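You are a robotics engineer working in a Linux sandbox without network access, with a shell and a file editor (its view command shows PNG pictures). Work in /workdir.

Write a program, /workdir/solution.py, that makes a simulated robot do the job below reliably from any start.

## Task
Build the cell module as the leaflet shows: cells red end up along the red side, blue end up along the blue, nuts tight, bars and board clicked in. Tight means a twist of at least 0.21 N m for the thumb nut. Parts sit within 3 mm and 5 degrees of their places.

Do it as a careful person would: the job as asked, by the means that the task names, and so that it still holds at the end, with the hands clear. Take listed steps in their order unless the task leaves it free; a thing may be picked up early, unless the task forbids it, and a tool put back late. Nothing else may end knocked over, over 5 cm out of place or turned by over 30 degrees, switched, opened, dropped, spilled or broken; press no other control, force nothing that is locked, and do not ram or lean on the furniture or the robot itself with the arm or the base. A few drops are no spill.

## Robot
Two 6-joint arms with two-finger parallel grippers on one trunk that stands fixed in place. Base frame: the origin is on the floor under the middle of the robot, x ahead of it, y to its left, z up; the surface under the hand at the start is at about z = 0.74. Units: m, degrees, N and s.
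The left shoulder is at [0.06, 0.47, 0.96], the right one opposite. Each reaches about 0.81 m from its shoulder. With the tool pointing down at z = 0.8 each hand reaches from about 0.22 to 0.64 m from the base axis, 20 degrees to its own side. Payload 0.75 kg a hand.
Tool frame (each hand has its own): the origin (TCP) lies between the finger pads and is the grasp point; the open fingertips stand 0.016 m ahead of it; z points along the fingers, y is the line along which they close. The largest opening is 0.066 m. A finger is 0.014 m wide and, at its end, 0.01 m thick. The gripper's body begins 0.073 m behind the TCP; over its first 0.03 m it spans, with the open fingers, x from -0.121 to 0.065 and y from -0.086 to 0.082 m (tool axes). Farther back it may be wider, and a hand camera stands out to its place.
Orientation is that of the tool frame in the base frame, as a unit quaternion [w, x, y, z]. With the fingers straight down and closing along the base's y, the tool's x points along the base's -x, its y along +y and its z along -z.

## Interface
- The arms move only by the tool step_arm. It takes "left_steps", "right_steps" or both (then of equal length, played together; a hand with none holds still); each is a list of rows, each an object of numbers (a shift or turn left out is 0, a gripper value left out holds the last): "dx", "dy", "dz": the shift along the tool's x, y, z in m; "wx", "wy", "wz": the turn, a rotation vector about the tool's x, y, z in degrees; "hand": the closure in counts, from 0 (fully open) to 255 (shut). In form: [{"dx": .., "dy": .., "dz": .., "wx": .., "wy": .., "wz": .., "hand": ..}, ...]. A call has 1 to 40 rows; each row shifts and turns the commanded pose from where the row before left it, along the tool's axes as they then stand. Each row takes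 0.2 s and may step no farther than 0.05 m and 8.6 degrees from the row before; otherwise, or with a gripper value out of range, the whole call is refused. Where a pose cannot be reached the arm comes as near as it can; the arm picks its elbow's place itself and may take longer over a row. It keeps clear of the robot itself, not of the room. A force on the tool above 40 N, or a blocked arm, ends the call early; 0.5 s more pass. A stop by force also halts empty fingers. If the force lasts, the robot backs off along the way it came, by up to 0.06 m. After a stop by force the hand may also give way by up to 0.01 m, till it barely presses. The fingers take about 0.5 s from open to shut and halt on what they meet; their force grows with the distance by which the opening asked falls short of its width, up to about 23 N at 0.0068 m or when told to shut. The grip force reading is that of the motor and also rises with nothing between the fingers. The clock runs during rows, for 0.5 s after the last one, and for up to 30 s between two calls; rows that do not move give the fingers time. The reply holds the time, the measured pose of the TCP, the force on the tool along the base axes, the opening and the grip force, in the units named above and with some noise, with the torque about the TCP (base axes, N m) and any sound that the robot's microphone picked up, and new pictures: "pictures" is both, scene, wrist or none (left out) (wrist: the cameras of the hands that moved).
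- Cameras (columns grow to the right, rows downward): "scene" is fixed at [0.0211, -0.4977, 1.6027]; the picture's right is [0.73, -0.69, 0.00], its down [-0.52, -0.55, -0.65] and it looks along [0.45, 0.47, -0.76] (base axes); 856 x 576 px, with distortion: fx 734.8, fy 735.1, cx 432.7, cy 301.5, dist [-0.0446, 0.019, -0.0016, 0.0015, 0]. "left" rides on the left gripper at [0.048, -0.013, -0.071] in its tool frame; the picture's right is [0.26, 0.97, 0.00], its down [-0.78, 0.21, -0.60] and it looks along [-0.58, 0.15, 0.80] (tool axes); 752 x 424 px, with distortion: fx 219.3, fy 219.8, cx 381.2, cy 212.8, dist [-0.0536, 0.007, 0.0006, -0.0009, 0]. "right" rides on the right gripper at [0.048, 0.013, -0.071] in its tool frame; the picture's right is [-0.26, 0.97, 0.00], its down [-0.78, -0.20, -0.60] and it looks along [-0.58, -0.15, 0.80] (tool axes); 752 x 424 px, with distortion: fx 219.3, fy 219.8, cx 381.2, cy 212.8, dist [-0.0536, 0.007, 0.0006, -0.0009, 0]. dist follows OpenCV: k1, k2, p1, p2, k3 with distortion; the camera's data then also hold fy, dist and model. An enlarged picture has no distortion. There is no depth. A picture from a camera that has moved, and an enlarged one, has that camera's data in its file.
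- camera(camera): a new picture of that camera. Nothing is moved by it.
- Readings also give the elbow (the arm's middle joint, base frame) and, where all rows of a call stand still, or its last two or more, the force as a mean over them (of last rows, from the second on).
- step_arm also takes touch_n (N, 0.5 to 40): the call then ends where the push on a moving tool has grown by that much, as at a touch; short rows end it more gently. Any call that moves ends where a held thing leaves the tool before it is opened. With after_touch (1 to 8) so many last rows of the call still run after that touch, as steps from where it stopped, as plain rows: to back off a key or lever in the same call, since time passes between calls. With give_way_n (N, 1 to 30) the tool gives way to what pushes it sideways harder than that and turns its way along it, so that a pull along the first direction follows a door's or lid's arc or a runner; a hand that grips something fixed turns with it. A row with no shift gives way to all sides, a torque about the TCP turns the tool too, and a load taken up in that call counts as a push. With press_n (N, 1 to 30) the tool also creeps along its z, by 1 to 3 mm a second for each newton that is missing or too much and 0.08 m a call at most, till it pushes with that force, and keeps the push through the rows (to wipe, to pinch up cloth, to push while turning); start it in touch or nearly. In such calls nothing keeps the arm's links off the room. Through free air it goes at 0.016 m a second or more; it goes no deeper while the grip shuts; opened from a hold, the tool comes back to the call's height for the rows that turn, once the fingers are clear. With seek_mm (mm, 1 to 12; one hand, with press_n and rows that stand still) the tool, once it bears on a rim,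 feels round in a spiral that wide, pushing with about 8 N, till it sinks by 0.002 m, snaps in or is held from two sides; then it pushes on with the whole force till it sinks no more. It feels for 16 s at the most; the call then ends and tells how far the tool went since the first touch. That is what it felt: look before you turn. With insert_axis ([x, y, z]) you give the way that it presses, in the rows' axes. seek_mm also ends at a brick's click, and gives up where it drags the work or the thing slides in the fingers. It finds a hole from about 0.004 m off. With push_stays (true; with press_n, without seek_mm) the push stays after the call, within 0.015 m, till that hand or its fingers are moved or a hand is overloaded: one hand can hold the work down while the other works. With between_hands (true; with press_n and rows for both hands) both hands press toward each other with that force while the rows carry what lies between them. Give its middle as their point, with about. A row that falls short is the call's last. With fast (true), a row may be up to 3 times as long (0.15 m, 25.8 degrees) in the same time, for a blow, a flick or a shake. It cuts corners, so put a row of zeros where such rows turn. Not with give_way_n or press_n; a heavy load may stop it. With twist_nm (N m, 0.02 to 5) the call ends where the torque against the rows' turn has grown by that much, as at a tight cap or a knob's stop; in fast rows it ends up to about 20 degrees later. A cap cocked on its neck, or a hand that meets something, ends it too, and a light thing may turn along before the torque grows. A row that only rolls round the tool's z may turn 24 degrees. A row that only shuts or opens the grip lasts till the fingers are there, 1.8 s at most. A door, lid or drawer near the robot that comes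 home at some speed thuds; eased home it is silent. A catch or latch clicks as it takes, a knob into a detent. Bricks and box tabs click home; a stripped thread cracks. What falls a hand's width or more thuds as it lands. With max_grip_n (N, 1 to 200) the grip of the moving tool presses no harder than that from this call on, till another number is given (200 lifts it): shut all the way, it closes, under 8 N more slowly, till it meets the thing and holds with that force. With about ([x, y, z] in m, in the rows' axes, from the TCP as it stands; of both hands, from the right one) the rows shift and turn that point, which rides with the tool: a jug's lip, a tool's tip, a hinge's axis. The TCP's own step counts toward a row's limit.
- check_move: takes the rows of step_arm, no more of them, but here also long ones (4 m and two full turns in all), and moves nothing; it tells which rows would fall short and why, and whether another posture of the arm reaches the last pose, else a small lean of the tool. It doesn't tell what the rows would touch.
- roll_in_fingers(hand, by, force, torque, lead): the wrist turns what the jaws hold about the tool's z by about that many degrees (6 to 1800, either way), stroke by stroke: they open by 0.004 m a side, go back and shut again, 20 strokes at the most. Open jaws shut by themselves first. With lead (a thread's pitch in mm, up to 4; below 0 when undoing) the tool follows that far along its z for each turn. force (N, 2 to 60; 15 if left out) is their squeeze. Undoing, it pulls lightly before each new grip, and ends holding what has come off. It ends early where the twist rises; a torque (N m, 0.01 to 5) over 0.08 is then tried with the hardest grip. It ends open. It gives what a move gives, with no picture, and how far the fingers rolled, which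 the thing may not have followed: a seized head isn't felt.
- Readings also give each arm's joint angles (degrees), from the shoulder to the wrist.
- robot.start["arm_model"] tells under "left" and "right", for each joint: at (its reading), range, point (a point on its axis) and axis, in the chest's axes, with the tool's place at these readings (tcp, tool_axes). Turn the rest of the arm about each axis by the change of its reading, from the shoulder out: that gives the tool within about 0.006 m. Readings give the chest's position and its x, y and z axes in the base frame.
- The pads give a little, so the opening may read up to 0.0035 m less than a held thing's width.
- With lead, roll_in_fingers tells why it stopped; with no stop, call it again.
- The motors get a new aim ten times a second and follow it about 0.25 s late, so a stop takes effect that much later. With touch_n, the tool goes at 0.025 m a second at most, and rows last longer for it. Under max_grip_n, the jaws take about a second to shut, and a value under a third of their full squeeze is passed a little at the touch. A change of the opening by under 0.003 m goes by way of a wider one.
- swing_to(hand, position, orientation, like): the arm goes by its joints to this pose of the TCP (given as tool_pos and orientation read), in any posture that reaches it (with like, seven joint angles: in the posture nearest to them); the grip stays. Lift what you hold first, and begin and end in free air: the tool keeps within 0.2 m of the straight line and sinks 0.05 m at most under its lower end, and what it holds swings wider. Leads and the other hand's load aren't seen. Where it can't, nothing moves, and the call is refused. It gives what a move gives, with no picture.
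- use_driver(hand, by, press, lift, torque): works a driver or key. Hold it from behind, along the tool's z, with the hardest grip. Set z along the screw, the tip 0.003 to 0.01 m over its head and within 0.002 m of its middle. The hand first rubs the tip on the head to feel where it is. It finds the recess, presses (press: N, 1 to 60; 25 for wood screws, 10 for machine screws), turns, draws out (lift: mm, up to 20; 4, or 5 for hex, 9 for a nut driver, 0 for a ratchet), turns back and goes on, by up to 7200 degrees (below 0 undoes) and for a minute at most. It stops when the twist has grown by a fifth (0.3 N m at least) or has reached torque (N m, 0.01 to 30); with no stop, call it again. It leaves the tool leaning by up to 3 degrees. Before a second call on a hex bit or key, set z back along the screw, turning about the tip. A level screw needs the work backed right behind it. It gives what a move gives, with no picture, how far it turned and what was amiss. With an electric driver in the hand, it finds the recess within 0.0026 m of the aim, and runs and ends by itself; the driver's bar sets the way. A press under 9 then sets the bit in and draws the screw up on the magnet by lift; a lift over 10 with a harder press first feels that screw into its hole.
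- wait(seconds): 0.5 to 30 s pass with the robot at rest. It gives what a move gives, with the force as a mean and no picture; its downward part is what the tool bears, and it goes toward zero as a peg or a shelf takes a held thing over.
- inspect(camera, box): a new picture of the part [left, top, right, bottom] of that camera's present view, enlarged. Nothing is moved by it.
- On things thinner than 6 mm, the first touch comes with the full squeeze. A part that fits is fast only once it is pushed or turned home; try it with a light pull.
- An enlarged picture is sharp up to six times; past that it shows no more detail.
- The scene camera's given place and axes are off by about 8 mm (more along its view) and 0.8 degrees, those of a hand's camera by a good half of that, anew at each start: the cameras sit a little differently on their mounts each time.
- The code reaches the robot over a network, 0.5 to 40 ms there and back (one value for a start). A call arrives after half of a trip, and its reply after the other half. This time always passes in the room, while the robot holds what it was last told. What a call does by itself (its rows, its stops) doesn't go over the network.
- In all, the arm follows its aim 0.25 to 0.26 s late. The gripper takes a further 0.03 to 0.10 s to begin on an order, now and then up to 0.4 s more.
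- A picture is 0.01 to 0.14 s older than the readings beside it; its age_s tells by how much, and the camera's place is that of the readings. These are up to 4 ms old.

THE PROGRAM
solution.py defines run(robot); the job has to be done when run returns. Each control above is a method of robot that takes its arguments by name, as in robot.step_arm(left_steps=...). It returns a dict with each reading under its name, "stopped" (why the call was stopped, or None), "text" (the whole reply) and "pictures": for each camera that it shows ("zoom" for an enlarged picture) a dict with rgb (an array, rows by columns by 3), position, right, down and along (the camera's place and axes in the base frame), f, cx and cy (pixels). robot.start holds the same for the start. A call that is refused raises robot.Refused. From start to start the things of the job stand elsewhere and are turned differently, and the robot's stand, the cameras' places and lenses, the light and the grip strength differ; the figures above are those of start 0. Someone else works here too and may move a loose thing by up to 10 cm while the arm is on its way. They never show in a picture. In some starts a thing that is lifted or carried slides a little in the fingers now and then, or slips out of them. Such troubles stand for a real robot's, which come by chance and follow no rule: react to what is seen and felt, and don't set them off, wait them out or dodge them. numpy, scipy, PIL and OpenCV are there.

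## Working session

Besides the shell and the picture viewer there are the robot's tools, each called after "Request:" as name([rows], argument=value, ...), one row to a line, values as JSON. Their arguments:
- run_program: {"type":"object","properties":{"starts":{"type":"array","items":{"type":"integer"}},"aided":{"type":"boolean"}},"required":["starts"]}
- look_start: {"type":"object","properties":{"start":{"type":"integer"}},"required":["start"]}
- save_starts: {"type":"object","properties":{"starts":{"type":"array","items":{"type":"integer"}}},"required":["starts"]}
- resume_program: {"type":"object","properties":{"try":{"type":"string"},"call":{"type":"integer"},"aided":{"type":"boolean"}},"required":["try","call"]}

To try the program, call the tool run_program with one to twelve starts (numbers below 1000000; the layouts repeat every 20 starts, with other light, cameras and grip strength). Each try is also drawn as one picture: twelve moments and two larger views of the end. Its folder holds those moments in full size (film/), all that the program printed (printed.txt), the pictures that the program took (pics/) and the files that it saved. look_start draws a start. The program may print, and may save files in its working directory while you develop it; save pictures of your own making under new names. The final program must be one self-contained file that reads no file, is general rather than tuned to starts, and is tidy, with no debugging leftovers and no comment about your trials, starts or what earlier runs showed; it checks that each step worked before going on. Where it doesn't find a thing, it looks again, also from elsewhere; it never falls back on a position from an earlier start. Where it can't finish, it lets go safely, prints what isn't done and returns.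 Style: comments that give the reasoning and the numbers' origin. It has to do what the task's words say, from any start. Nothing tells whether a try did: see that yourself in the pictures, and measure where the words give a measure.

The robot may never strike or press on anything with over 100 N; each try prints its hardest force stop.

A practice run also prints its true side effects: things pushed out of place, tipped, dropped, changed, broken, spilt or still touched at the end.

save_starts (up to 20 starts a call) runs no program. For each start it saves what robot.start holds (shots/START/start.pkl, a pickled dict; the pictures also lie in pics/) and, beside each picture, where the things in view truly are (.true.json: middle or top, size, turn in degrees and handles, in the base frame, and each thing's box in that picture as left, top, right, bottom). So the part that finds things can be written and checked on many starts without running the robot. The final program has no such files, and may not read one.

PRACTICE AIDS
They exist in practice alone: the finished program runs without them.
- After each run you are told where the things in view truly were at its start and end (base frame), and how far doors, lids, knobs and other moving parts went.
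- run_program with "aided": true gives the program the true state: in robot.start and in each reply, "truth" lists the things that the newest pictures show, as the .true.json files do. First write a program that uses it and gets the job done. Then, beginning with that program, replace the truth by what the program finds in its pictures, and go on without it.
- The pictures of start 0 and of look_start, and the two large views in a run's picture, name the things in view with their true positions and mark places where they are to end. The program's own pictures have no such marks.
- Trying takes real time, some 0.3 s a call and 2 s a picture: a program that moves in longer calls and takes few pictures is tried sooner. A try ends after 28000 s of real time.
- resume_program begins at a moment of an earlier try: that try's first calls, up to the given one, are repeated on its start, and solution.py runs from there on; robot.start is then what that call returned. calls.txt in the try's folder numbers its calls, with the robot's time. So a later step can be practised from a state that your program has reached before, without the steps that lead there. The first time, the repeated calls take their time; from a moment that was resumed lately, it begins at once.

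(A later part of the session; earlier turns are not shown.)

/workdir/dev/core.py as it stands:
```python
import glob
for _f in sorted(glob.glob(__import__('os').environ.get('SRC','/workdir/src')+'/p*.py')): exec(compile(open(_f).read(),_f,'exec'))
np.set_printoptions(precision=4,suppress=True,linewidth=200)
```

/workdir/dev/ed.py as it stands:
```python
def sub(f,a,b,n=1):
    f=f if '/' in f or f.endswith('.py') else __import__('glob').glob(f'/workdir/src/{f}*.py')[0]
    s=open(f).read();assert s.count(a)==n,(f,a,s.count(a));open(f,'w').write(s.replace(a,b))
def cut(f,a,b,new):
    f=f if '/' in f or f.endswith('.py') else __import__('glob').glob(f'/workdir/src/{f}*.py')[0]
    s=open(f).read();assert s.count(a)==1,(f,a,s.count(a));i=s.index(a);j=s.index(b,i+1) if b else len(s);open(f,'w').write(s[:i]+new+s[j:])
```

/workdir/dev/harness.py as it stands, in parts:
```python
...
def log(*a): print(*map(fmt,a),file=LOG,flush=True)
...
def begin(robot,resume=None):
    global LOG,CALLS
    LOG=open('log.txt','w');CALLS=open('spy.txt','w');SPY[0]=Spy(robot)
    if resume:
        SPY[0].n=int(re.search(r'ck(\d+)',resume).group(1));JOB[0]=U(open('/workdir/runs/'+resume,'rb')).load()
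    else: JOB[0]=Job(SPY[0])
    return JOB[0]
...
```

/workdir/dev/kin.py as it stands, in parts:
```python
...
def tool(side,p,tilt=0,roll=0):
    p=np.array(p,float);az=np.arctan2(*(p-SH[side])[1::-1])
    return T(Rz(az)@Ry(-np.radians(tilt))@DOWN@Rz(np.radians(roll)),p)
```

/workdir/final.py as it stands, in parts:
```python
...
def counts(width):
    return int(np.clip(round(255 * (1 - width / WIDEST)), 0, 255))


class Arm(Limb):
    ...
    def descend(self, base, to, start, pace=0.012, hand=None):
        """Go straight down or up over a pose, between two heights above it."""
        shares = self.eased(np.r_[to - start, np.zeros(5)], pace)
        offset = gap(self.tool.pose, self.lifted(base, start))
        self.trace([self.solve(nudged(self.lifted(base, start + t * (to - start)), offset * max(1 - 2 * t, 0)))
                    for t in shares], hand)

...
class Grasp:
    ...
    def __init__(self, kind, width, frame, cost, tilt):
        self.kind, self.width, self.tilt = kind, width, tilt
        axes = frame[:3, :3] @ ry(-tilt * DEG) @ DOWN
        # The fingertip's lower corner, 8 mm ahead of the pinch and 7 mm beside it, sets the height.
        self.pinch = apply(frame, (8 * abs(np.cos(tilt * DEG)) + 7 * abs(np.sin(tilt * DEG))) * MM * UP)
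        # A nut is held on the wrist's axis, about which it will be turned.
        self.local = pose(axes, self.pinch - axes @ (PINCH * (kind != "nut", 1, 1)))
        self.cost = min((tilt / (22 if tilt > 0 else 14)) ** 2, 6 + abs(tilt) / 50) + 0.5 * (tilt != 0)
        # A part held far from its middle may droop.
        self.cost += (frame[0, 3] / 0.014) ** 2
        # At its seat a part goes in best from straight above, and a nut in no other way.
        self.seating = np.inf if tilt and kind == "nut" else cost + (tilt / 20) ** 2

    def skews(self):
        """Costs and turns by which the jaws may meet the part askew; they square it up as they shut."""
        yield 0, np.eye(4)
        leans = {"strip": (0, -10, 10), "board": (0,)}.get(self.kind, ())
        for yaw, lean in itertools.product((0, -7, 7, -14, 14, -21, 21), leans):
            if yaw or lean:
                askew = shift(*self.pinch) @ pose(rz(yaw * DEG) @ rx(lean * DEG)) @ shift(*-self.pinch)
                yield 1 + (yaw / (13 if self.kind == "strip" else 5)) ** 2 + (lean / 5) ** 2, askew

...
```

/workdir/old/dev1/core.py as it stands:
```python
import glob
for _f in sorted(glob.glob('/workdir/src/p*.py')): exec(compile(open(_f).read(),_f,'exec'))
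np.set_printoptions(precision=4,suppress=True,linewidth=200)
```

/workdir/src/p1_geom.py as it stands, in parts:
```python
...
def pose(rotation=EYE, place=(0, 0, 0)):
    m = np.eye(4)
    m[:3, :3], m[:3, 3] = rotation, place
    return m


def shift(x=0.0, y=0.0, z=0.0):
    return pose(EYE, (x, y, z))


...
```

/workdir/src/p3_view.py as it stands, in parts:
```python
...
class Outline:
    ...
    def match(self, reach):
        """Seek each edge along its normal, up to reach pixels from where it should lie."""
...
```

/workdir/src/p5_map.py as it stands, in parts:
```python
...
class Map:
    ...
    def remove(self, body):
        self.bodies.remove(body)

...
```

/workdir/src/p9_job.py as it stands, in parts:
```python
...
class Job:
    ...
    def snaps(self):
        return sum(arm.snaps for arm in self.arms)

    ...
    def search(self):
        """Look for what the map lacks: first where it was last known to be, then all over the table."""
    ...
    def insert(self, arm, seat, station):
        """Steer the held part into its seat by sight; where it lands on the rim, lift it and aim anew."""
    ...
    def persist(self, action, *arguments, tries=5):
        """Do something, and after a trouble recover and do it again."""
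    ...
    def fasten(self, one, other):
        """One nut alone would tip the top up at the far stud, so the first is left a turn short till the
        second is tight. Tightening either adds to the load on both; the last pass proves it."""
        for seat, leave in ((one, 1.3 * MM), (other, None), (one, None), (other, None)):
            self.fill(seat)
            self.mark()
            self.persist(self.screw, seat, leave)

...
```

```bash
cd /workdir && cat > dev/drops.py <<'E'
"""dev-only: drop parts on purpose to exercise the recovery"""
from harness import *
import harness
NAMES={'cell':'round cell','strip':'cooling strip','top':'white top holder','nut':'thumb nut','red bar':'red collector bar','blue bar':'blue collector bar','board':'green monitor board'}
def drops(robot,resume=None,cells=3,screw=None,kinds=NAMES,again=False):
    start=int(re.search(r'start(\d+)',os.getcwd()).group(1));rng=np.random.default_rng(start)
    inject=[None];said=[None]
    class R:
        start=robot.start;Refused=robot.Refused
        def __getattr__(s,name):
            def g(**k):
                if name=='step_arm' and inject[0]:
                    rows=[dict(r) for r in k[inject[0][0]]];rows[max(len(rows)-3,0)]['hand']=inject[0][1]
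                    k[inject[0][0]]=rows+[{},{},{'hand':255},{},{},{}];inject[0]=None
                r=getattr(robot,name)(**k)
                if name=='inspect' and r.get('truth') and JOB[0]:
                    T=r['truth']['things'] if isinstance(r['truth'],dict) else r['truth']
                    t=['%s%s t%s y%s'%(x['name'].split()[-1],x['centre'],x['tilt'],x['yaw']) for x in T for kind in JOB[0].world.tumbled
                       if x['name']==NAMES.get(kind) and (kind!='cell' or 5<x['tilt']<175)]
                    if t and t!=said[0]: log('   TRUTH',*t);said[0]=t
                return r
            return g
    job=begin(R(),resume)
    seats=[s for st in job.steps.values() for s in st];C=[s for s in seats if s.kind=='cell']
    due=[s for s in seats if s.kind!='cell' and s.kind in kinds]+[C[i] for i in rng.choice(8,cells,replace=False)]
    if resume and not again: due=[]
    now=[None];_take=Job.take
    def take(self,arm,part,*a):
        _take(self,arm,part,*a)
        if now[0] in due:
            due.remove(now[0]);h=rng.choice([.002,.08,.11,.14,.15]);log('DROP',part.kind,h,part.middle)
            inject[0]=(arm.side+'_steps',counts(arm.grasp.width+.005));arm.descend(arm.tool.pose,h,0,pace=.02)
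    Job.take=take
    _fill=Job.fill
    def fill(self,seat): now[0]=seat;_fill(self,seat)
    Job.fill=fill
    if screw is None: screw=start%4==0
    try:
        if not resume: job.persist(job.survey)
        for seat in seats:
            if seat.part: continue
            try:
                (job.click_in if seat.kind in CLICKING else job.fill)(seat);log('SEATED',seat.kind)
                if screw and seat is job.steps['nuts'][1] and job.steps['nuts'][0].part: job.fasten(*job.steps['nuts'])
            except Trouble as t:
                log('SKIP',seat.kind,t);print('skip',seat.kind);job.persist(job.put_away)
                if seat.kind=='top': break
                if seat.kind!='cell' and seat.kind!='nut': job.world.tumbled.discard(seat.kind)
        job.persist(job.put_away)
    except Exception: log(traceback.format_exc());print('CRASH')
    log('END',job.snaps(),'cpu %.0f'%time.process_time())
E
cat > solution.py <<'E'
import sys
sys.path.insert(0,'/workdir/dev')
from drops import drops
def run(robot): drops(robot)
E
cd dev; (TOPPLE=1 timeout 500 python mock.py 0 3 > /tmp/m1.txt 2>&1 &) ; timeout 500 python t18.py 1; cat /tmp/m1.txt
```

```text
{'cell': (0, 162), 'top': (0, 60), 'nut': (0, 108), 'red bar': (0, 70), 'blue bar': (0, 58), 'board': (0, 71), 'strip': (0, 53)}
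```

```bash
cd /workdir/dev; sleep 45; cat /tmp/m1.txt
```

```text
0 44s rows 582s low 1000.0   st:>l24H st:>l0H>r24T st:>r0 ce:>r16 ce:>l16 ce:>l8 ce:>l0 ce:>l0H>r0 ce:>l0H>r0 ce:>r16H>l0 ce:>l90H>r0 to:>r0 nu:>r0 nu:>r52H>l0 re:>r0H>l0T re:>l16 bl:>r0 bo:>r0H>l8
```

```bash
cd /workdir; cat /tmp/m1.txt; cat > /tmp/e.py <<'E'
from ed import *
sub('p8','''        self.kind, self.width, self.tilt = kind, width, tilt
''','''        self.kind, self.width, self.tilt, self.axes = kind, width, tilt, frame[:3, :3]
''')
sub('p8','''                askew = shift(*self.pinch) @ pose(rz(yaw * DEG) @ rx(lean * DEG)) @ shift(*-self.pinch)
''','''                about = pose(self.axes, self.pinch)
                askew = about @ pose(rz(yaw * DEG) @ rx(lean * DEG)) @ inv(about)
''')
E
PYTHONPATH=dev python /tmp/e.py; pkill -f mock.py; cd dev; (TOPPLE=1 timeout 400 python mock.py 0 1 > /tmp/m1.txt 2>&1 &) ; TOPPLE=1 timeout 400 python mock.py 3 6; cat /tmp/m1.txt
```

```text
0 44s rows 582s low 1000.0   st:>l24H st:>l0H>r24T st:>r0 ce:>r16 ce:>l16 ce:>l8 ce:>l0 ce:>l0H>r0 ce:>l0H>r0 ce:>r16H>l0 ce:>l90H>r0 to:>r0 nu:>r0 nu:>r52H>l0 re:>r0H>l0T re:>l16 bl:>r0 bo:>r0H>l8
3 88s rows 625s low 1000.0   st:>l24H>r0T st:>r0 ce:>r8 ce:>r16 ce:>r16 ce:>l16T ce:>r0 ce:>l0H>r0 ce:>l0H>r0 ce:>r24H>l0T ce:>l16T ce:>r0 ce:>l90H>r0 to:>r0 nu:>r8T nu:>r0 nu:>r52T nu:>r0 re:>r0H>l0T re:>l32(7) bl:>r0 !no board is to be seen  !no board is to be seen  !no board is to be seen  !no board is to be seen  !no board is to be seen  STOP no board is to be seen 
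6 65s rows 684s low 1000.0   st:>r0H>l24T st:>r0 ce:>r16 ce:>l0T ce:>r0 ce:>l0T ce:>r0 ce:>l0T ce:>r0 ce:>l0H>r0 ce:>l0H>r0 ce:>l46H>r0 ce:>l-90H>r0 to:>r0 nu:>r0 nu:>r52H>l0T nu:>r0 re:>r0H>l0T re:>r0 bl:>r0 !no board is to be seen  !no board is to be seen  !no board is to be seen  !no board is to be seen  !no board is to be seen  STOP no board is to be seen 
0 78s rows 562s low 1000.0   st:>l24H>r0T st:>r0 ce:>r16 ce:>l16 ce:>l8 ce:>l0 ce:>l0H>r0 ce:>l0H>r0 ce:>r16H>l0 ce:>l90H>r0 to:>r0 nu:>r0 nu:>r52H>l0 re:>r0H>l0T re:>l16 bl:>r0 bo:>r0H>l8
```

```bash
pkill -f mock.py; cd /workdir; cp -r src old/src_024
```

```text
(no output)
```

Request:
run_program(starts=[100,101,102,103,104,105,106,107,108,109,110,111], aided=true)

```text
start 100: the program ran to its end; ended at 4981 s after 2681 calls; force stops 1, the hardest at 40 N; side effects: cm card is still touched; picture: runs/024_start100/film.png
truly, at the start (base frame, m): black cell holder middle [0.356, -0.038, 0.788], turned 84.0 degrees; round cell middle [0.339, 0.288, 0.775], turned 59.0 degrees; round cell middle [0.457, 0.302, 0.78], turned -76.0 degrees; round cell middle [0.469, 0.253, 0.78], turned -76.0 degrees; round cell middle [0.324, 0.088, 0.775], turned -92.0 degrees; round cell middle [0.498, 0.364, 0.78], turned -76.0 degrees; round cell middle [0.51, 0.315, 0.78], turned -76.0 degrees; round cell middle [0.522, 0.267, 0.78], turned -76.0 degrees; round cell middle [0.513, -0.029, 0.775], turned 141.0 degrees; cooling strip middle [0.527, 0.107, 0.762], turned 43.0 degrees; white top holder middle [0.372, -0.243, 0.756], turned -62.0 degrees; thumb nut middle [0.463, -0.114, 0.749], turned 174.0 degrees; red collector bar middle [0.49, -0.405, 0.755], turned 101.0 degrees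; thumb nut middle [0.536, -0.279, 0.749], turned -122.0 degrees; blue collector bar middle [0.593, -0.28, 0.755], turned -79.0 degrees; green monitor board middle [0.502, -0.183, 0.764], turned -88.0 degrees
truly, at the end (base frame, m): black cell holder middle [0.355, -0.042, 0.788], turned 81.0 degrees; round cell middle [0.386, -0.008, 0.781], turned -178.0 degrees; round cell middle [0.457, 0.302, 0.78], turned -76.0 degrees; round cell middle [0.378, -0.059, 0.781], turned -132.0 degrees; round cell middle [0.139, 0.169, 0.056], turned -17.0 degrees; round cell middle [0.51, 0.316, 0.78], turned -76.0 degrees; round cell middle [0.522, 0.267, 0.78], turned -76.0 degrees; round cell middle [0.374, -0.085, 0.781], turned -87.0 degrees; cooling strip middle [0.57, 0.043, 0.752], turned -60.0 degrees; white top holder middle [0.353, -0.042, 0.817], turned 81.0 degrees; thumb nut middle [0.365, 0.027, 0.827], turned 7.0 degrees; red collector bar middle [0.364, -0.04, 0.839], turned -73.0 degrees; thumb nut middle [0.344, -0.112, 0.83], turned -84.0 degrees; blue collector bar middle [0.326, -0.038, 0.819], turned -99.0 degrees; green monitor board middle [0.304, 0.042, 1.07], turned 137.0 degrees; cell rack middle [0.489, 0.285, 0.751], turned -76.0 degrees
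skip strip
skip cell
skip cell
skip cell
skip cell
skip red bar
skip blue bar
skip board
CRASH

start 101: the program ran to its end; ended at 3015 s after 1694 calls; force stops 0; side effects: none; picture: runs/024_start101/film.png
truly, at the start (base frame, m): black cell holder middle [0.326, 0.051, 0.788], turned -87.0 degrees; round cell middle [0.339, 0.448, 0.775], turned -99.0 degrees; round cell middle [0.352, 0.325, 0.78], turned -90.0 degrees; round cell middle [0.352, 0.275, 0.78], turned -90.0 degrees; round cell middle [0.274, 0.189, 0.775], turned 176.0 degrees; round cell middle [0.538, 0.272, 0.775], turned 90.0 degrees; round cell middle [0.407, 0.325, 0.78], turned -90.0 degrees; round cell middle [0.407, 0.275, 0.78], turned -90.0 degrees; round cell middle [0.41, 0.059, 0.775], turned -147.0 degrees; cooling strip middle [0.561, -0.17, 0.762], turned 160.0 degrees; white top holder middle [0.335, -0.263, 0.756], turned -121.0 degrees; thumb nut middle [0.438, 0.129, 0.749], turned -89.0 degrees; red collector bar middle [0.442, -0.198, 0.755], turned -95.0 degrees; thumb nut middle [0.413, -0.035, 0.749], turned -135.0 degrees; blue collector bar middle [0.53, -0.265, 0.755], turned 83.0 degrees; green monitor board middle [0.495, -0.031, 0.764], turned -96.0 degrees
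truly, at the end (base frame, m): black cell holder middle [0.324, 0.049, 0.788], turned -88.0 degrees; round cell middle [0.298, 0.087, 0.781], turned -58.0 degrees; round cell middle [0.299, 0.061, 0.781], turned -124.0 degrees; round cell middle [0.3, 0.035, 0.781], turned -141.0 degrees; round cell middle [0.346, 0.089, 0.781], turned -150.0 degrees; round cell middle [0.513, 0.319, 0.751], turned 26.0 degrees; round cell middle [0.453, 0.327, 0.78], turned -90.0 degrees; round cell middle [0.347, 0.062, 0.781], turned 133.0 degrees; round cell middle [0.301, 0.008, 0.781], turned 175.0 degrees; cooling strip middle [0.318, -0.112, 0.752], turned 0.0 degrees; white top holder middle [0.323, 0.048, 0.824], turned -87.0 degrees; thumb nut middle [0.321, 0.118, 0.838], turned -160.0 degrees; red collector bar middle [0.296, 0.047, 0.837], turned 92.0 degrees; thumb nut middle [0.327, -0.021, 0.838], turned -160.0 degrees; blue collector bar middle [0.351, 0.05, 0.837], turned -88.0 degrees; green monitor board middle [0.324, 0.049, 0.853], turned -87.0 degrees
skip strip
skip cell
skip cell
skip board

start 102: the program ran to its end; ended at 1818 s after 1128 calls; force stops 0; side effects: none; picture: runs/024_start102/film.png
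truly, at the start (base frame, m): black cell holder middle [0.436, -0.086, 0.788], turned -93.0 degrees; round cell middle [0.378, 0.261, 0.775], turned 169.0 degrees; round cell middle [0.452, 0.225, 0.78], turned -90.0 degrees; round cell middle [0.452, 0.175, 0.78], turned -90.0 degrees; round cell middle [0.501, 0.042, 0.775], turned -5.0 degrees; round cell middle [0.653, 0.225, 0.775], turned -53.0 degrees; round cell middle [0.507, 0.225, 0.78], turned -90.0 degrees; round cell middle [0.507, 0.175, 0.78], turned -90.0 degrees; round cell middle [0.694, -0.072, 0.775], turned 160.0 degrees; cooling strip middle [0.607, 0.145, 0.762], turned -148.0 degrees; white top holder middle [0.431, -0.324, 0.756], turned -90.0 degrees; thumb nut middle [0.609, -0.034, 0.749], turned 128.0 degrees; red collector bar middle [0.522, -0.185, 0.755], turned 90.0 degrees; thumb nut middle [0.615, -0.236, 0.749], turned -76.0 degrees; blue collector bar middle [0.549, -0.418, 0.755], turned 57.0 degrees; green monitor board middle [0.569, -0.161, 0.764], turned -82.0 degrees
truly, at the end (base frame, m): black cell holder middle [0.423, -0.094, 0.788], turned -81.0 degrees; round cell middle [0.444, -0.077, 0.781], turned -131.0 degrees; round cell middle [0.397, -0.084, 0.781], turned -63.0 degrees; round cell middle [0.44, -0.051, 0.781], turned 147.0 degrees; round cell middle [0.393, -0.058, 0.781], turned 14.0 degrees; round cell middle [0.448, -0.102, 0.781], turned -46.0 degrees; round cell middle [0.401, -0.11, 0.781], turned -57.0 degrees; round cell middle [0.405, -0.136, 0.781], turned 101.0 degrees; cooling strip middle [0.423, -0.093, 0.768], turned 99.0 degrees; white top holder middle [0.423, -0.093, 0.824], turned -80.0 degrees; thumb nut middle [0.434, -0.162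, 0.838], turned -153.0 degrees; red collector bar middle [0.396, -0.098, 0.837], turned 100.0 degrees; thumb nut middle [0.411, -0.024, 0.838], turned -113.0 degrees; blue collector bar middle [0.534, -0.402, 0.747], turned 43.0 degrees; green monitor board middle [0.423, -0.091, 0.85], turned -170.0 degrees; cell rack middle [0.48, 0.2, 0.751], turned -90.0 degrees
skip blue bar
skip board

start 103: the program ran to its end; ended at 1849 s after 1045 calls; force stops 1, the hardest at 40 N; side effects: none; picture: runs/024_start103/film.png
truly, at the start (base frame, m): black cell holder middle [0.382, -0.172, 0.788], turned -141.0 degrees; round cell middle [0.349, 0.307, 0.775], turned 35.0 degrees; round cell middle [0.375, 0.141, 0.78], turned -109.0 degrees; round cell middle [0.358, 0.094, 0.78], turned -109.0 degrees; round cell middle [0.342, 0.047, 0.78], turned -109.0 degrees; round cell middle [0.424, 0.301, 0.775], turned 104.0 degrees; round cell middle [0.427, 0.123, 0.78], turned -109.0 degrees; round cell middle [0.41, 0.076, 0.78], turned -109.0 degrees; round cell middle [0.596, -0.093, 0.775], turned -16.0 degrees; cooling strip middle [0.55, 0.079, 0.762], turned 3.0 degrees; white top holder middle [0.412, -0.462, 0.756], turned -72.0 degrees; thumb nut middle [0.538, -0.15, 0.749], turned -2.0 degrees; red collector bar middle [0.597, -0.423, 0.755], turned 72.0 degrees; thumb nut middle [0.648, -0.324, 0.749], turned -153.0 degrees; blue collector bar middle [0.441, -0.298, 0.755], turned -177.0 degrees; green monitor board middle [0.611, -0.174, 0.764], turned -53.0 degrees
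truly, at the end (base frame, m): black cell holder middle [0.382, -0.172, 0.788], turned -141.0 degrees; round cell middle [0.337, -0.177, 0.781], turned -6.0 degrees; round cell middle [0.428, -0.166, 0.781], turned 165.0 degrees; round cell middle [0.378, -0.145, 0.781], turned -132.0 degrees; round cell middle [0.398, -0.129, 0.781], turned -128.0 degrees; round cell middle [0.408, -0.182, 0.781], turned -86.0 degrees; round cell middle [0.367, -0.215, 0.781], turned 94.0 degrees; round cell middle [0.387, -0.199, 0.781], turned 87.0 degrees; round cell middle [0.357, -0.161, 0.781], turned -17.0 degrees; cooling strip middle [0.559, 0.117, 0.752], turned -10.0 degrees; white top holder middle [0.382, -0.172, 0.824], turned -141.0 degrees; thumb nut middle [0.437, -0.128, 0.838], turned 6.0 degrees; red collector bar middle [0.365, -0.15, 0.837], turned 39.0 degrees; thumb nut middle [0.327, -0.215, 0.838], turned -154.0 degrees; blue collector bar middle [0.399, -0.193, 0.837], turned 39.0 degrees; green monitor board middle [0.532, -0.253, 0.743], turned -28.0 degrees
skip strip
skip board

start 104: the program ran to its end; ended at 2052 s after 1322 calls; force stops 0; side effects: none; picture: runs/024_start104/film.png
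truly, at the start (base frame, m): black cell holder middle [0.395, 0.055, 0.788], turned -6.0 degrees; round cell middle [0.349, 0.368, 0.775], turned -115.0 degrees; round cell middle [0.373, 0.316, 0.78], turned -111.0 degrees; round cell middle [0.355, 0.27, 0.78], turned -111.0 degrees; round cell middle [0.338, 0.223, 0.78], turned -111.0 degrees; round cell middle [0.442, 0.344, 0.78], turned -111.0 degrees; round cell middle [0.424, 0.297, 0.78], turned -111.0 degrees; round cell middle [0.407, 0.25, 0.78], turned -111.0 degrees; round cell middle [0.526, 0.12, 0.775], turned -140.0 degrees; cooling strip middle [0.366, -0.08, 0.762], turned 135.0 degrees; white top holder middle [0.384, -0.239, 0.756], turned 81.0 degrees; thumb nut middle [0.457, -0.047, 0.749], turned -96.0 degrees; red collector bar middle [0.549, -0.189, 0.755], turned 157.0 degrees; thumb nut middle [0.655, -0.105, 0.749], turned -146.0 degrees; blue collector bar middle [0.53, -0.361, 0.755], turned 118.0 degrees; green monitor board middle [0.599, 0.033, 0.764], turned -105.0 degrees
truly, at the end (base frame, m): black cell holder middle [0.388, 0.063, 0.788], turned 3.0 degrees; round cell middle [0.351, 0.036, 0.781], turned -156.0 degrees; round cell middle [0.428, 0.041, 0.781], turned -77.0 degrees; round cell middle [0.376, 0.038, 0.781], turned 162.0 degrees; round cell middle [0.402, 0.039, 0.781], turned -74.0 degrees; round cell middle [0.399, 0.088, 0.781], turned -143.0 degrees; round cell middle [0.348, 0.084, 0.781], turned -102.0 degrees; round cell middle [0.374, 0.086, 0.781], turned -156.0 degrees; round cell middle [0.425, 0.089, 0.781], turned -144.0 degrees; cooling strip middle [0.388, 0.062, 0.768], turned -177.0 degrees; white top holder middle [0.388, 0.063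, 0.824], turned 3.0 degrees; thumb nut middle [0.318, 0.058, 0.831], turned 86.0 degrees; red collector bar middle [0.39, 0.036, 0.837], turned -177.0 degrees; thumb nut middle [0.458, 0.067, 0.83], turned 125.0 degrees; blue collector bar middle [0.386, 0.091, 0.836], turned -177.0 degrees; green monitor board middle [0.388, 0.063, 0.848], turned -177.0 degrees

start 105: the program ran to its end; ended at 2134 s after 1469 calls; force stops 0; side effects: none; picture: runs/024_start105/film.png
truly, at the start (base frame, m): black cell holder middle [0.367, -0.1, 0.788], turned -3.0 degrees; round cell middle [0.494, 0.221, 0.775], turned -155.0 degrees; round cell middle [0.355, 0.179, 0.78], turned -90.0 degrees; round cell middle [0.354, 0.129, 0.78], turned -90.0 degrees; round cell middle [0.354, 0.079, 0.78], turned -90.0 degrees; round cell middle [0.552, 0.217, 0.775], turned 34.0 degrees; round cell middle [0.41, 0.179, 0.78], turned -90.0 degrees; round cell middle [0.409, 0.129, 0.78], turned -90.0 degrees; round cell middle [0.488, 0.092, 0.775], turned -2.0 degrees; cooling strip middle [0.575, 0.028, 0.762], turned 117.0 degrees; white top holder middle [0.386, -0.245, 0.756], turned -153.0 degrees; thumb nut middle [0.531, -0.244, 0.749], turned -14.0 degrees; red collector bar middle [0.476, -0.364, 0.755], turned 28.0 degrees; thumb nut middle [0.629, -0.337, 0.749], turned 126.0 degrees; blue collector bar middle [0.537, -0.094, 0.755], turned -75.0 degrees; green monitor board middle [0.605, -0.214, 0.764], turned -83.0 degrees
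truly, at the end (base frame, m): black cell holder middle [0.367, -0.1, 0.788], turned -3.0 degrees; round cell middle [0.352, -0.123, 0.781], turned 132.0 degrees; round cell middle [0.404, -0.126, 0.781], turned -172.0 degrees; round cell middle [0.379, -0.125, 0.781], turned 26.0 degrees; round cell middle [0.326, -0.122, 0.781], turned -62.0 degrees; round cell middle [0.407, -0.078, 0.781], turned 3.0 degrees; round cell middle [0.329, -0.073, 0.781], turned 80.0 degrees; round cell middle [0.355, -0.075, 0.781], turned 41.0 degrees; round cell middle [0.382, -0.076, 0.781], turned -40.0 degrees; cooling strip middle [0.367, -0.1, 0.768], turned 177.0 degrees; white top holder middle [0.367, -0.1, 0.824], turned -3.0 degrees; thumb nut middle [0.297, -0.096, 0.838], turned -77.0 degrees; red collector bar middle [0.366, -0.127, 0.837], turned -4.0 degrees; thumb nut middle [0.437, -0.104, 0.838], turned 152.0 degrees; blue collector bar middle [0.369, -0.072, 0.837], turned 177.0 degrees; green monitor board middle [0.526, 0.062, 0.76], turned 26.0 degrees
skip board

start 106: the program ran to its end; ended at 1376 s after 843 calls; force stops 0; side effects: none; picture: runs/024_start106/film.png
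truly, at the start (base frame, m): black cell holder middle [0.441, -0.133, 0.788], turned -92.0 degrees; round cell middle [0.287, 0.273, 0.775], turned -179.0 degrees; round cell middle [0.402, 0.175, 0.78], turned -90.0 degrees; round cell middle [0.402, 0.125, 0.78], turned -90.0 degrees; round cell middle [0.402, 0.075, 0.78], turned -90.0 degrees; round cell middle [0.457, 0.225, 0.78], turned -90.0 degrees; round cell middle [0.457, 0.175, 0.78], turned -90.0 degrees; round cell middle [0.457, 0.125, 0.78], turned -90.0 degrees; round cell middle [0.584, -0.029, 0.775], turned 61.0 degrees; cooling strip middle [0.602, -0.37, 0.762], turned -60.0 degrees; white top holder middle [0.328, -0.322, 0.756], turned -98.0 degrees; thumb nut middle [0.595, -0.263, 0.749], turned -173.0 degrees; red collector bar middle [0.417, -0.368, 0.755], turned -102.0 degrees; thumb nut middle [0.537, -0.122, 0.749], turned 78.0 degrees; blue collector bar middle [0.497, -0.409, 0.755], turned -56.0 degrees; green monitor board middle [0.642, -0.175, 0.764], turned -76.0 degrees
truly, at the end (base frame, m): black cell holder middle [0.441, -0.132, 0.788], turned -92.0 degrees; round cell middle [0.466, -0.094, 0.781], turned -131.0 degrees; round cell middle [0.417, -0.144, 0.781], turned -74.0 degrees; round cell middle [0.416, -0.17, 0.781], turned -65.0 degrees; round cell middle [0.419, -0.093, 0.781], turned -158.0 degrees; round cell middle [0.417, -0.118, 0.781], turned -76.0 degrees; round cell middle [0.466, -0.12, 0.781], turned 137.0 degrees; round cell middle [0.465, -0.146, 0.781], turned -28.0 degrees; cooling strip middle [0.441, -0.133, 0.768], turned -92.0 degrees; white top holder middle [0.441, -0.132, 0.824], turned -92.0 degrees; thumb nut middle [0.444,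 -0.062, 0.838], turned -134.0 degrees; red collector bar middle [0.414, -0.131, 0.837], turned -92.0 degrees; thumb nut middle [0.439, -0.202, 0.838], turned -55.0 degrees; blue collector bar middle [0.469, -0.133, 0.837], turned 88.0 degrees; green monitor board middle [0.441, -0.132, 0.848], turned 88.0 degrees; cell rack middle [0.43, 0.15, 0.751], turned -90.0 degrees

start 107: the program ran to its end; ended at 1634 s after 971 calls; force stops 1, the hardest at 40 N; side effects: none; picture: runs/024_start107/film.png
truly, at the start (base frame, m): black cell holder middle [0.379, -0.086, 0.788], turned 138.0 degrees; round cell middle [0.336, 0.242, 0.775], turned 161.0 degrees; round cell middle [0.357, 0.154, 0.78], turned -76.0 degrees; round cell middle [0.369, 0.105, 0.78], turned -76.0 degrees; round cell middle [0.381, 0.057, 0.78], turned -76.0 degrees; round cell middle [0.399, 0.216, 0.78], turned -76.0 degrees; round cell middle [0.411, 0.167, 0.78], turned -76.0 degrees; round cell middle [0.423, 0.118, 0.78], turned -76.0 degrees; round cell middle [0.572, 0.001, 0.775], turned 30.0 degrees; cooling strip middle [0.559, -0.125, 0.762], turned -36.0 degrees; white top holder middle [0.345, -0.488, 0.756], turned 132.0 degrees; thumb nut middle [0.579, -0.302, 0.749], turned -42.0 degrees; red collector bar middle [0.352, -0.247, 0.755], turned 73.0 degrees; thumb nut middle [0.405, -0.353, 0.749], turned 177.0 degrees; blue collector bar middle [0.455, -0.293, 0.755], turned -103.0 degrees; green monitor board middle [0.52, -0.281, 0.764], turned -91.0 degrees
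truly, at the end (base frame, m): black cell holder middle [0.38, -0.084, 0.788], turned 138.0 degrees; round cell middle [0.367, -0.04, 0.781], turned 0.0 degrees; round cell middle [0.406, -0.075, 0.781], turned -98.0 degrees; round cell middle [0.374, -0.11, 0.781], turned -10.0 degrees; round cell middle [0.389, 0.05, 0.772], turned -5.0 degrees; round cell middle [0.394, -0.127, 0.781], turned 106.0 degrees; round cell middle [0.387, -0.057, 0.781], turned -76.0 degrees; round cell middle [0.426, -0.092, 0.781], turned -64.0 degrees; round cell middle [0.354, -0.093, 0.781], turned 70.0 degrees; cooling strip middle [0.38, -0.083, 0.768], turned 138.0 degrees; white top holder middle [0.38, -0.084, 0.824], turned 138.0 degrees; thumb nut middle [0.328, -0.037, 0.838], turned -126.0 degrees; red collector bar middle [0.398, -0.063, 0.837], turned -42.0 degrees; thumb nut middle [0.433, -0.13, 0.838], turned -149.0 degrees; blue collector bar middle [0.362, -0.104, 0.837], turned 138.0 degrees; green monitor board middle [0.38, -0.084, 0.848], turned 138.0 degrees
skip cell

start 108: the program ran to its end; ended at 2046 s after 1253 calls; force stops 0; side effects: none; picture: runs/024_start108/film.png
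truly, at the start (base frame, m): black cell holder middle [0.411, -0.071, 0.788], turned -10.0 degrees; round cell middle [0.311, 0.185, 0.775], turned -25.0 degrees; round cell middle [0.39, 0.183, 0.78], turned -94.0 degrees; round cell middle [0.387, 0.133, 0.78], turned -94.0 degrees; round cell middle [0.384, 0.084, 0.78], turned -94.0 degrees; round cell middle [0.42, 0.313, 0.775], turned -137.0 degrees; round cell middle [0.445, 0.18, 0.78], turned -94.0 degrees; round cell middle [0.442, 0.13, 0.78], turned -94.0 degrees; round cell middle [0.559, -0.005, 0.775], turned 105.0 degrees; cooling strip middle [0.556, 0.205, 0.762], turned 72.0 degrees; white top holder middle [0.46, -0.438, 0.756], turned 108.0 degrees; thumb nut middle [0.464, -0.182, 0.749], turned -93.0 degrees; red collector bar middle [0.605, -0.307, 0.755], turned 16.0 degrees; thumb nut middle [0.606, -0.416, 0.749], turned 21.0 degrees; blue collector bar middle [0.379, -0.215, 0.755], turned -17.0 degrees; green monitor board middle [0.616, -0.107, 0.764], turned -64.0 degrees
truly, at the end (base frame, m): black cell holder middle [0.409, -0.069, 0.788], turned -9.0 degrees; round cell middle [0.419, -0.094, 0.781], turned -15.0 degrees; round cell middle [0.375, -0.039, 0.781], turned 96.0 degrees; round cell middle [0.393, -0.091, 0.781], turned -17.0 degrees; round cell middle [0.368, -0.086, 0.781], turned -101.0 degrees; round cell middle [0.452, -0.051, 0.781], turned 160.0 degrees; round cell middle [0.444, -0.099, 0.781], turned -72.0 degrees; round cell middle [0.401, -0.044, 0.781], turned 47.0 degrees; round cell middle [0.426, -0.047, 0.781], turned -146.0 degrees; cooling strip middle [0.409, -0.069, 0.768], turned -9.0 degrees; white top holder middle [0.41, -0.069, 0.824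], turned -9.0 degrees; thumb nut middle [0.479, -0.081, 0.83], turned 178.0 degrees; red collector bar middle [0.406, -0.096, 0.837], turned 171.0 degrees; thumb nut middle [0.34, -0.058, 0.831], turned -124.0 degrees; blue collector bar middle [0.415, -0.042, 0.837], turned -9.0 degrees; green monitor board middle [0.41, -0.069, 0.848], turned -10.0 degrees

start 109: the program ran to its end; ended at 2160 s after 1445 calls; force stops 0; side effects: none; picture: runs/024_start109/film.png
truly, at the start (base frame, m): black cell holder middle [0.309, -0.068, 0.788], turned 62.0 degrees; round cell middle [0.376, 0.307, 0.775], turned -166.0 degrees; round cell middle [0.382, 0.188, 0.78], turned -87.0 degrees; round cell middle [0.385, 0.138, 0.78], turned -87.0 degrees; round cell middle [0.387, 0.088, 0.78], turned -87.0 degrees; round cell middle [0.579, 0.207, 0.775], turned -76.0 degrees; round cell middle [0.437, 0.191, 0.78], turned -87.0 degrees; round cell middle [0.439, 0.141, 0.78], turned -87.0 degrees; round cell middle [0.441, -0.215, 0.775], turned 22.0 degrees; cooling strip middle [0.517, 0.043, 0.762], turned -110.0 degrees; white top holder middle [0.315, -0.355, 0.756], turned -78.0 degrees; thumb nut middle [0.429, -0.068, 0.749], turned -101.0 degrees; red collector bar middle [0.407, -0.354, 0.755], turned -89.0 degrees; thumb nut middle [0.482, -0.074, 0.749], turned -179.0 degrees; blue collector bar middle [0.509, -0.268, 0.755], turned 85.0 degrees; green monitor board middle [0.568, -0.109, 0.764], turned -88.0 degrees
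truly, at the end (base frame, m): black cell holder middle [0.308, -0.068, 0.788], turned 62.0 degrees; round cell middle [0.28, -0.068, 0.781], turned -162.0 degrees; round cell middle [0.268, -0.091, 0.781], turned 127.0 degrees; round cell middle [0.347, -0.044, 0.781], turned 30.0 degrees; round cell middle [0.335, -0.067, 0.781], turned -119.0 degrees; round cell middle [0.323, -0.09, 0.781], turned -126.0 degrees; round cell middle [0.304, -0.022, 0.781], turned 97.0 degrees; round cell middle [0.292, -0.045, 0.781], turned 96.0 degrees; round cell middle [0.311, -0.114, 0.781], turned 21.0 degrees; cooling strip middle [0.308, -0.068, 0.768], turned 63.0 degrees; white top holder middle [0.308, -0.068, 0.824], turned 63.0 degrees; thumb nut middle [0.275, -0.13, 0.838], turned -164.0 degrees; red collector bar middle [0.332, -0.081, 0.837], turned 62.0 degrees; thumb nut middle [0.34, -0.006, 0.838], turned 150.0 degrees; blue collector bar middle [0.283, -0.055, 0.837], turned 62.0 degrees; green monitor board middle [0.374, 0.328, 0.758], turned 60.0 degrees
skip board

start 110: the program ran to its end; ended at 1866 s after 1105 calls; force stops 0; side effects: none; picture: runs/024_start110/film.png
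truly, at the start (base frame, m): black cell holder middle [0.378, -0.11, 0.788], turned 9.0 degrees; round cell middle [0.333, 0.084, 0.775], turned 20.0 degrees; round cell middle [0.437, 0.179, 0.78], turned -78.0 degrees; round cell middle [0.447, 0.13, 0.78], turned -78.0 degrees; round cell middle [0.457, 0.081, 0.78], turned -78.0 degrees; round cell middle [0.481, 0.239, 0.78], turned -78.0 degrees; round cell middle [0.491, 0.19, 0.78], turned -78.0 degrees; round cell middle [0.501, 0.141, 0.78], turned -78.0 degrees; round cell middle [0.568, 0.007, 0.775], turned 33.0 degrees; cooling strip middle [0.47, 0.009, 0.762], turned 18.0 degrees; white top holder middle [0.349, -0.356, 0.756], turned -112.0 degrees; thumb nut middle [0.645, -0.307, 0.749], turned -2.0 degrees; red collector bar middle [0.453, -0.351, 0.755], turned 72.0 degrees; thumb nut middle [0.578, -0.328, 0.749], turned 140.0 degrees; blue collector bar middle [0.513, -0.155, 0.755], turned 104.0 degrees; green monitor board middle [0.603, -0.237, 0.764], turned -56.0 degrees
truly, at the end (base frame, m): black cell holder middle [0.378, -0.11, 0.788], turned 10.0 degrees; round cell middle [0.343, -0.14, 0.781], turned 60.0 degrees; round cell middle [0.395, -0.131, 0.781], turned -143.0 degrees; round cell middle [0.42, -0.127, 0.781], turned -165.0 degrees; round cell middle [0.362, -0.088, 0.781], turned 58.0 degrees; round cell middle [0.336, -0.092, 0.781], turned 113.0 degrees; round cell middle [0.369, -0.135, 0.781], turned -147.0 degrees; round cell middle [0.387, -0.084, 0.781], turned 77.0 degrees; round cell middle [0.413, -0.08, 0.781], turned -67.0 degrees; cooling strip middle [0.378, -0.109, 0.768], turned 10.0 degrees; white top holder middle [0.378, -0.11, 0.824], turned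 9.0 degrees; thumb nut middle [0.645, -0.307, 0.749], turned -2.0 degrees; red collector bar middle [0.382, -0.137, 0.837], turned -170.0 degrees; thumb nut middle [0.309, -0.121, 0.838], turned 161.0 degrees; blue collector bar middle [0.676, -0.1, 0.747], turned 110.0 degrees; green monitor board middle [0.378, -0.11, 0.848], turned 9.0 degrees
skip nut
skip blue bar

start 111: the program ran to its end; ended at 1311 s after 810 calls; force stops 0; side effects: none; picture: runs/024_start111/film.png
truly, at the start (base frame, m): black cell holder middle [0.398, -0.064, 0.788], turned -32.0 degrees; round cell middle [0.304, 0.301, 0.775], turned 64.0 degrees; round cell middle [0.44, 0.19, 0.78], turned -89.0 degrees; round cell middle [0.441, 0.14, 0.78], turned -89.0 degrees; round cell middle [0.442, 0.09, 0.78], turned -89.0 degrees; round cell middle [0.494, 0.241, 0.78], turned -89.0 degrees; round cell middle [0.495, 0.191, 0.78], turned -89.0 degrees; round cell middle [0.496, 0.141, 0.78], turned -89.0 degrees; round cell middle [0.497, 0.091, 0.78], turned -89.0 degrees; cooling strip middle [0.57, 0.006, 0.762], turned -28.0 degrees; white top holder middle [0.339, -0.262, 0.756], turned -83.0 degrees; thumb nut middle [0.475, -0.21, 0.749], turned -99.0 degrees; red collector bar middle [0.461, -0.381, 0.755], turned 133.0 degrees; thumb nut middle [0.693, -0.268, 0.749], turned -94.0 degrees; blue collector bar middle [0.55, -0.331, 0.755], turned -74.0 degrees; green monitor board middle [0.616, -0.189, 0.764], turned -111.0 degrees
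truly, at the end (base frame, m): black cell holder middle [0.397, -0.065, 0.788], turned -32.0 degrees; round cell middle [0.443, -0.066, 0.781], turned 89.0 degrees; round cell middle [0.4, -0.038, 0.781], turned 9.0 degrees; round cell middle [0.421, -0.052, 0.781], turned 13.0 degrees; round cell middle [0.374, -0.079, 0.781], turned -63.0 degrees; round cell middle [0.352, -0.064, 0.781], turned 50.0 degrees; round cell middle [0.378, -0.024, 0.781], turned 70.0 degrees; round cell middle [0.418, -0.106, 0.781], turned -180.0 degrees; round cell middle [0.396, -0.092, 0.781], turned -160.0 degrees; cooling strip middle [0.398, -0.066, 0.768], turned 148.0 degrees; white top holder middle [0.398, -0.065, 0.824], turned -32.0 degrees; thumb nut middle [0.338, -0.028, 0.838], turned -34.0 degrees; red collector bar middle [0.383, -0.088, 0.837], turned -32.0 degrees; thumb nut middle [0.457, -0.102, 0.838], turned 30.0 degrees; blue collector bar middle [0.413, -0.042, 0.837], turned -32.0 degrees; green monitor board middle [0.398, -0.065, 0.848], turned 148.0 degrees
```

```bash
cd /workdir; cat > dev/D <<'E'
#!/usr/bin/env python
import sys,glob,re,collections
for d in sorted(glob.glob('/workdir/runs/%s_start*'%sys.argv[1])):
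    print('==',d[-12:]);cur=None;n='0'
    for l in open(d+'/log.txt'):
        m=re.match(r'(\d+) t=',l)
        if m: n=m.group(1)
        if l.startswith('DROP'): cur=dict(h=' '.join(l.split('(')[0].split()[1:]),n=n,t=collections.Counter(),truth='',ev='')
        elif cur:
            if 'TRUTH' in l and not cur['truth']: cur['truth']=re.sub(r'\w+\[| y\S+|,','',l.strip()[6:])[:56]
            if 'TROUBLE' in l and 'slipped' not in l and 'left the tool' not in l: cur['t'][' '.join(l.split('TROUBLE')[1].split()[-5:])]+=1
            for w,c in((' fetch ','f'),(' took ','k'),(' shove ','S'),(' searched ','?'),(' slid ','~'),(' deliver ','d')):
                if w in l: cur['ev']+=c
            if l.startswith(('SEATED','SKIP','Trace')):
                if len(sys.argv)>2 or l[:4]!='SEAT' or cur['t'] or int(n)-int(cur['n'])>90: print(' ',l.split()[0],cur['h'],'#%s-%s'%(cur['n'],n),cur['truth'],cur['ev'][:24],dict(cur['t']) or '')
                cur=None
        elif l.startswith('SKIP'): print('  (no drop)',n,l.strip())
E
chmod +x dev/D; dev/D 024; grep -h DROP runs/024*/log.txt | wc -l
```

```text
== 024_start100
  SKIP strip 0.08 #36-398 0.492 0.138 0.752] t90 ?f?fkffkddfkddfkddfkddfk {'where it had been seen': 2, "strip wasn't between the fingers": 1, 'should in the other hand': 10}
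  (no drop) 671 SKIP cell the cell wasn't between the fingers
  (no drop) 722 SKIP cell the cell wasn't between the fingers
  (no drop) 773 SKIP cell the cell wasn't between the fingers
  (no drop) 824 SKIP cell the cell wasn't between the fingers
  SEATED top 0.002 #834-928 0.139 0.169 0.056] t90 0.376 -0.247 0.756] t0 ?fkd?fkd 
  SKIP red bar 0.15 #1501-2197 0.139 0.169 0.056] t90 0.49 -0.407 0.755] t0 ?fkddfkdd~~d~fkd~dfkd~d~ {"red bar wouldn't go in": 4, 'is now the measured one': 1}
  SKIP blue bar 0.11 #2265-2559 0.139 0.169 0.056] t90 0.593 -0.281 0.755] t0 ?fkd 
  SKIP board 0.11 #2569-2672 0.139 0.169 0.056] t90 0.507 -0.183 0.764] t15 ?ffkdkdddd {'where it had been seen': 1, "board wasn't between the fingers": 1, 'to put the board down': 4}
== 024_start101
  SKIP strip 0.14 #37-176 0.574 -0.137 0.752] t90 ?S?fffkddfkddfkd~dddd {'where it had been seen': 2, 'should in the other hand': 3, 'was to be put down': 4}
  (no drop) 754 SKIP cell the cell didn't get to its seat
  (no drop) 1056 SKIP cell the cell didn't get to its seat
  SEATED blue bar 0.14 #1271-1377 0.513 0.319 0.751] t90 0.318 -0.112 0.752] t90 0.53 -0.2 ?fkdfk?fkdkdfkd 
  SKIP board 0.15 #1387-1691 0.513 0.319 0.751] t90 0.318 -0.112 0.752] t90 0.517 -0. ?fS?f?fS?ffkdkd {'where it had been seen': 4}
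== 024_start102
  SKIP blue bar 0.15 #874-919 0.534 -0.402 0.747] t90 ?fkfkfkfk {"bar wasn't between the fingers": 4}
  SKIP board 0.15 #929-1126 0.565 -0.16 0.768] t20 ?S?fkd 
== 024_start103
  SKIP strip 0.002 #36-86 0.548 0.111 0.752] t90 ?fkfkfkfk {"strip wasn't between the fingers": 4}
  SEATED nut 0.002 #590-641 0.437 -0.128 0.838] t0 0.648 -0.325 0.749] t0 ?f?fkd {'where it had been seen': 1}
  SKIP board 0.11 #735-1031 0.596 -0.209 0.746] t100 ?S?fS?S?S?S?S?S?S?S?S?S? {'the fingers beside the board': 1}
== 024_start104
  SEATED cell 0.002 #298-393  ?fkdkd 
  SEATED cell 0.14 #404-504  ?fkdkdfkdfkd 
== 024_start105
  SEATED cell 0.14 #145-213 0.595 0.233 0.751] t90 ?fkdffkd {'where it had been seen': 1}
  SKIP board 0.002 #803-1452 0.606 -0.216 0.764] t0 ?fkfkd~ddddd {"board wasn't between the fingers": 1, "the board wouldn't go in": 5}
== 024_start106
== 024_start107
  (no drop) 634 SKIP cell the cell wasn't between the fingers
== 024_start108
  SEATED strip 0.002 #36-80 0.553 0.207 0.762] t0 ?ffkd {'where it had been seen': 1}
  SEATED nut 0.002 #661-791 0.489 -0.18 0.755] t90 0.34 -0.059 0.838] t0 ?fkdkddfkdfkdfkd {'should in the other hand': 1}
== 024_start109
  SKIP board 0.08 #707-1429 0.605 -0.036 0.743] t90 ?S?S?S?S?fkdkddddd {"the board wouldn't go in": 5}
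== 024_start110
  SEATED strip 0.14 #37-129 0.469 0.003 0.762] t0 ?fkdfk~dfkd 
  (no drop) 669 SKIP nut the nut lies where no hand can touch it
  SKIP blue bar 0.15 #720-1041 0.626 -0.127 0.747] t90 ?S?S?S?S?S?S?S?S?S?S?S?S {'where it had been seen': 2}
== 024_start111
115
```

```bash
cd /workdir; dev/L 024 100 200 | awk '/^DROP strip/{f=1} f{print; if(++n>62) exit}'
```

```text
DROP strip 0.08 (525.1 105.5 782.4)
39 t=116 TROUBLE the strip slipped out of the left hand
   TRUTH strip[0.492, 0.138, 0.752] t90 y38.0
   ranked#43 1.61:w1(470.0 164.3 751.0) 1.52:w32(502.5 121.5 794.3) 1.33:w1(453.6 152.2 751.0) 1.17:w18(455.3 147.2 789.7)
   look#43 11 +strip=0.84/0.78/1.0 
43 t=122 searched []
43 t=122 fetch strip left 0 cost 16.7 (483.4 146.7 751.0)
   TRUTH strip[0.511, 0.06, 0.752] t90 y36.0
   ranked#48 1.85:w1(472.4 77.4 751.0) 1.81:w1(488.6 89.2 751.0) 1.07:w1(522.3 36.5 751.0) 1.04:w1(506.8 25.0 750.9)
   look#48 1 strip=0.02/0.14/1.0 ('GONE', ['strip'])
48 t=159 TROUBLE the strip was no longer where it had been seen
   ranked#51 1.78:w1(488.2 87.5 751.0) 1.72:w20(484.5 88.6 767.0) 1.68:w30(526.1 38.6 766.9) 1.65:w22(483.2 88.9 765.8)
   look#51 9 +strip=0.96/0.82/1.0 
51 t=167 searched []
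51 t=167 fetch strip left 16 cost 15.57 (501.1 69.6 751.0)
60 t=195 took strip [4.3 6.7 12.0|-1.5 0.3 0.5] 0.0265
61 t=196 TROUBLE the strip wasn't between the fingers
62 t=199 fetch strip right 40 cost 16.85 (502.8 70.7 751.1)
   TRUTH strip[0.517, 0.055, 0.752] t90 y35.0
   ranked#66 1.74:w1(497.9 83.7 751.0) 1.70:w1(533.3 34.5 750.8) 1.56:w20(459.9 55.0 787.3) 1.55:w44(491.1 78.5 783.4)
   look#66 9 strip=0.04/0.68/0.7 +strip=0.98/0.79/0.8 ('GONE', ['strip'])
66 t=218 TROUBLE the strip was no longer where it had been seen
67 t=238 fetch strip left 46 cost 18.41 (510.7 66.0 751.0)
   look#71 8 cell=0.84/0.43/0.5 cell=0.87/0.47/1.0 
77 t=265 took strip [-3.0 -1.2 -1.6|-9.8 -0.1 -9.9] 0.0435
   look#79 2 strip=0.45/0.46/1.0 
79 t=266 held part not found
79 t=266 deliver left 46 inf inf
82 t=276 held part not found
   look#82 strip=0.19/0.54/1.0 strip=0.22/0.42/1.0 strip=0.40/0.71/1.0 strip=0.46/0.41/1.0 strip=0.43/0.59/1.0
84 t=281 held part not found
   look#84 strip=0.14/0.59/0.7 strip=0.13/0.34/0.7 strip=0.07/0.39/0.7
86 t=283 held part not found
   look#86 strip=0.16/0.64/0.7 strip=0.14/0.93/0.7 strip=0.12/0.30/0.7
89 t=291 TROUBLE the strip didn't hang as it should in the other hand
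90 t=292 deliver left 46 inf inf
   look#93 1 strip=0.33/0.62/1.0 
93 t=300 held part not found
   bare 1 672
   look#102 3 strip=0.12/0.39/1.0 strip=0.33/0.56/1.0 strip=0.41/0.81/1.0 +strip=0.96/0.70/1.0 ('GONE', ['strip'])
102 t=310 fetch strip left 40 cost 20.91 (558.9 67.2 750.9)
   look#108 1 leaflet=0.29/0.65/0.2 
111 t=328 took strip [-2.4 -0.8 -0.7|-4.5 -0.3 -5.6] 0.0436
   look#113 1 strip=0.67/0.65/0.9 
113 t=329 deliver left 40 inf inf
   look#116 strip=0.82/0.39/0.6
118 t=345 held part not found
   look#118 strip=0.49/0.42/0.6 strip=0.51/0.44/0.6 strip=0.18/0.18/0.6
120 t=347 held part not found
   look#120 strip=0.46/0.39/0.6 strip=0.48/0.39/0.6 strip=0.13/0.20/0.6
123 t=356 TROUBLE the strip didn't hang as it should in the other hand
124 t=357 deliver left 40 inf inf
   look#127 7 strip=0.78/0.59/1.0 
   bare 1 162
   look#136 4 nut=0.68/0.74/0.9 
136 t=374 fetch strip left 40 cost 19.72 (570.2 71.4 751.2)
   look#142 4 nut=0.62/0.77/0.9 
145 t=389 took strip [2.4 0.6 0.8|-0.0 0.2 -0.3] 0.0434
   look#147 4 strip=0.94/0.56/0.9 nut=0.61/0.83/0.8 
147 t=390 deliver left 40 inf inf
   look#150 strip=0.93/0.36/0.7
152 t=404 held part not found
   look#152 strip=0.45/0.37/0.7 strip=0.47/0.37/0.7 strip=0.31/0.13/0.7
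```

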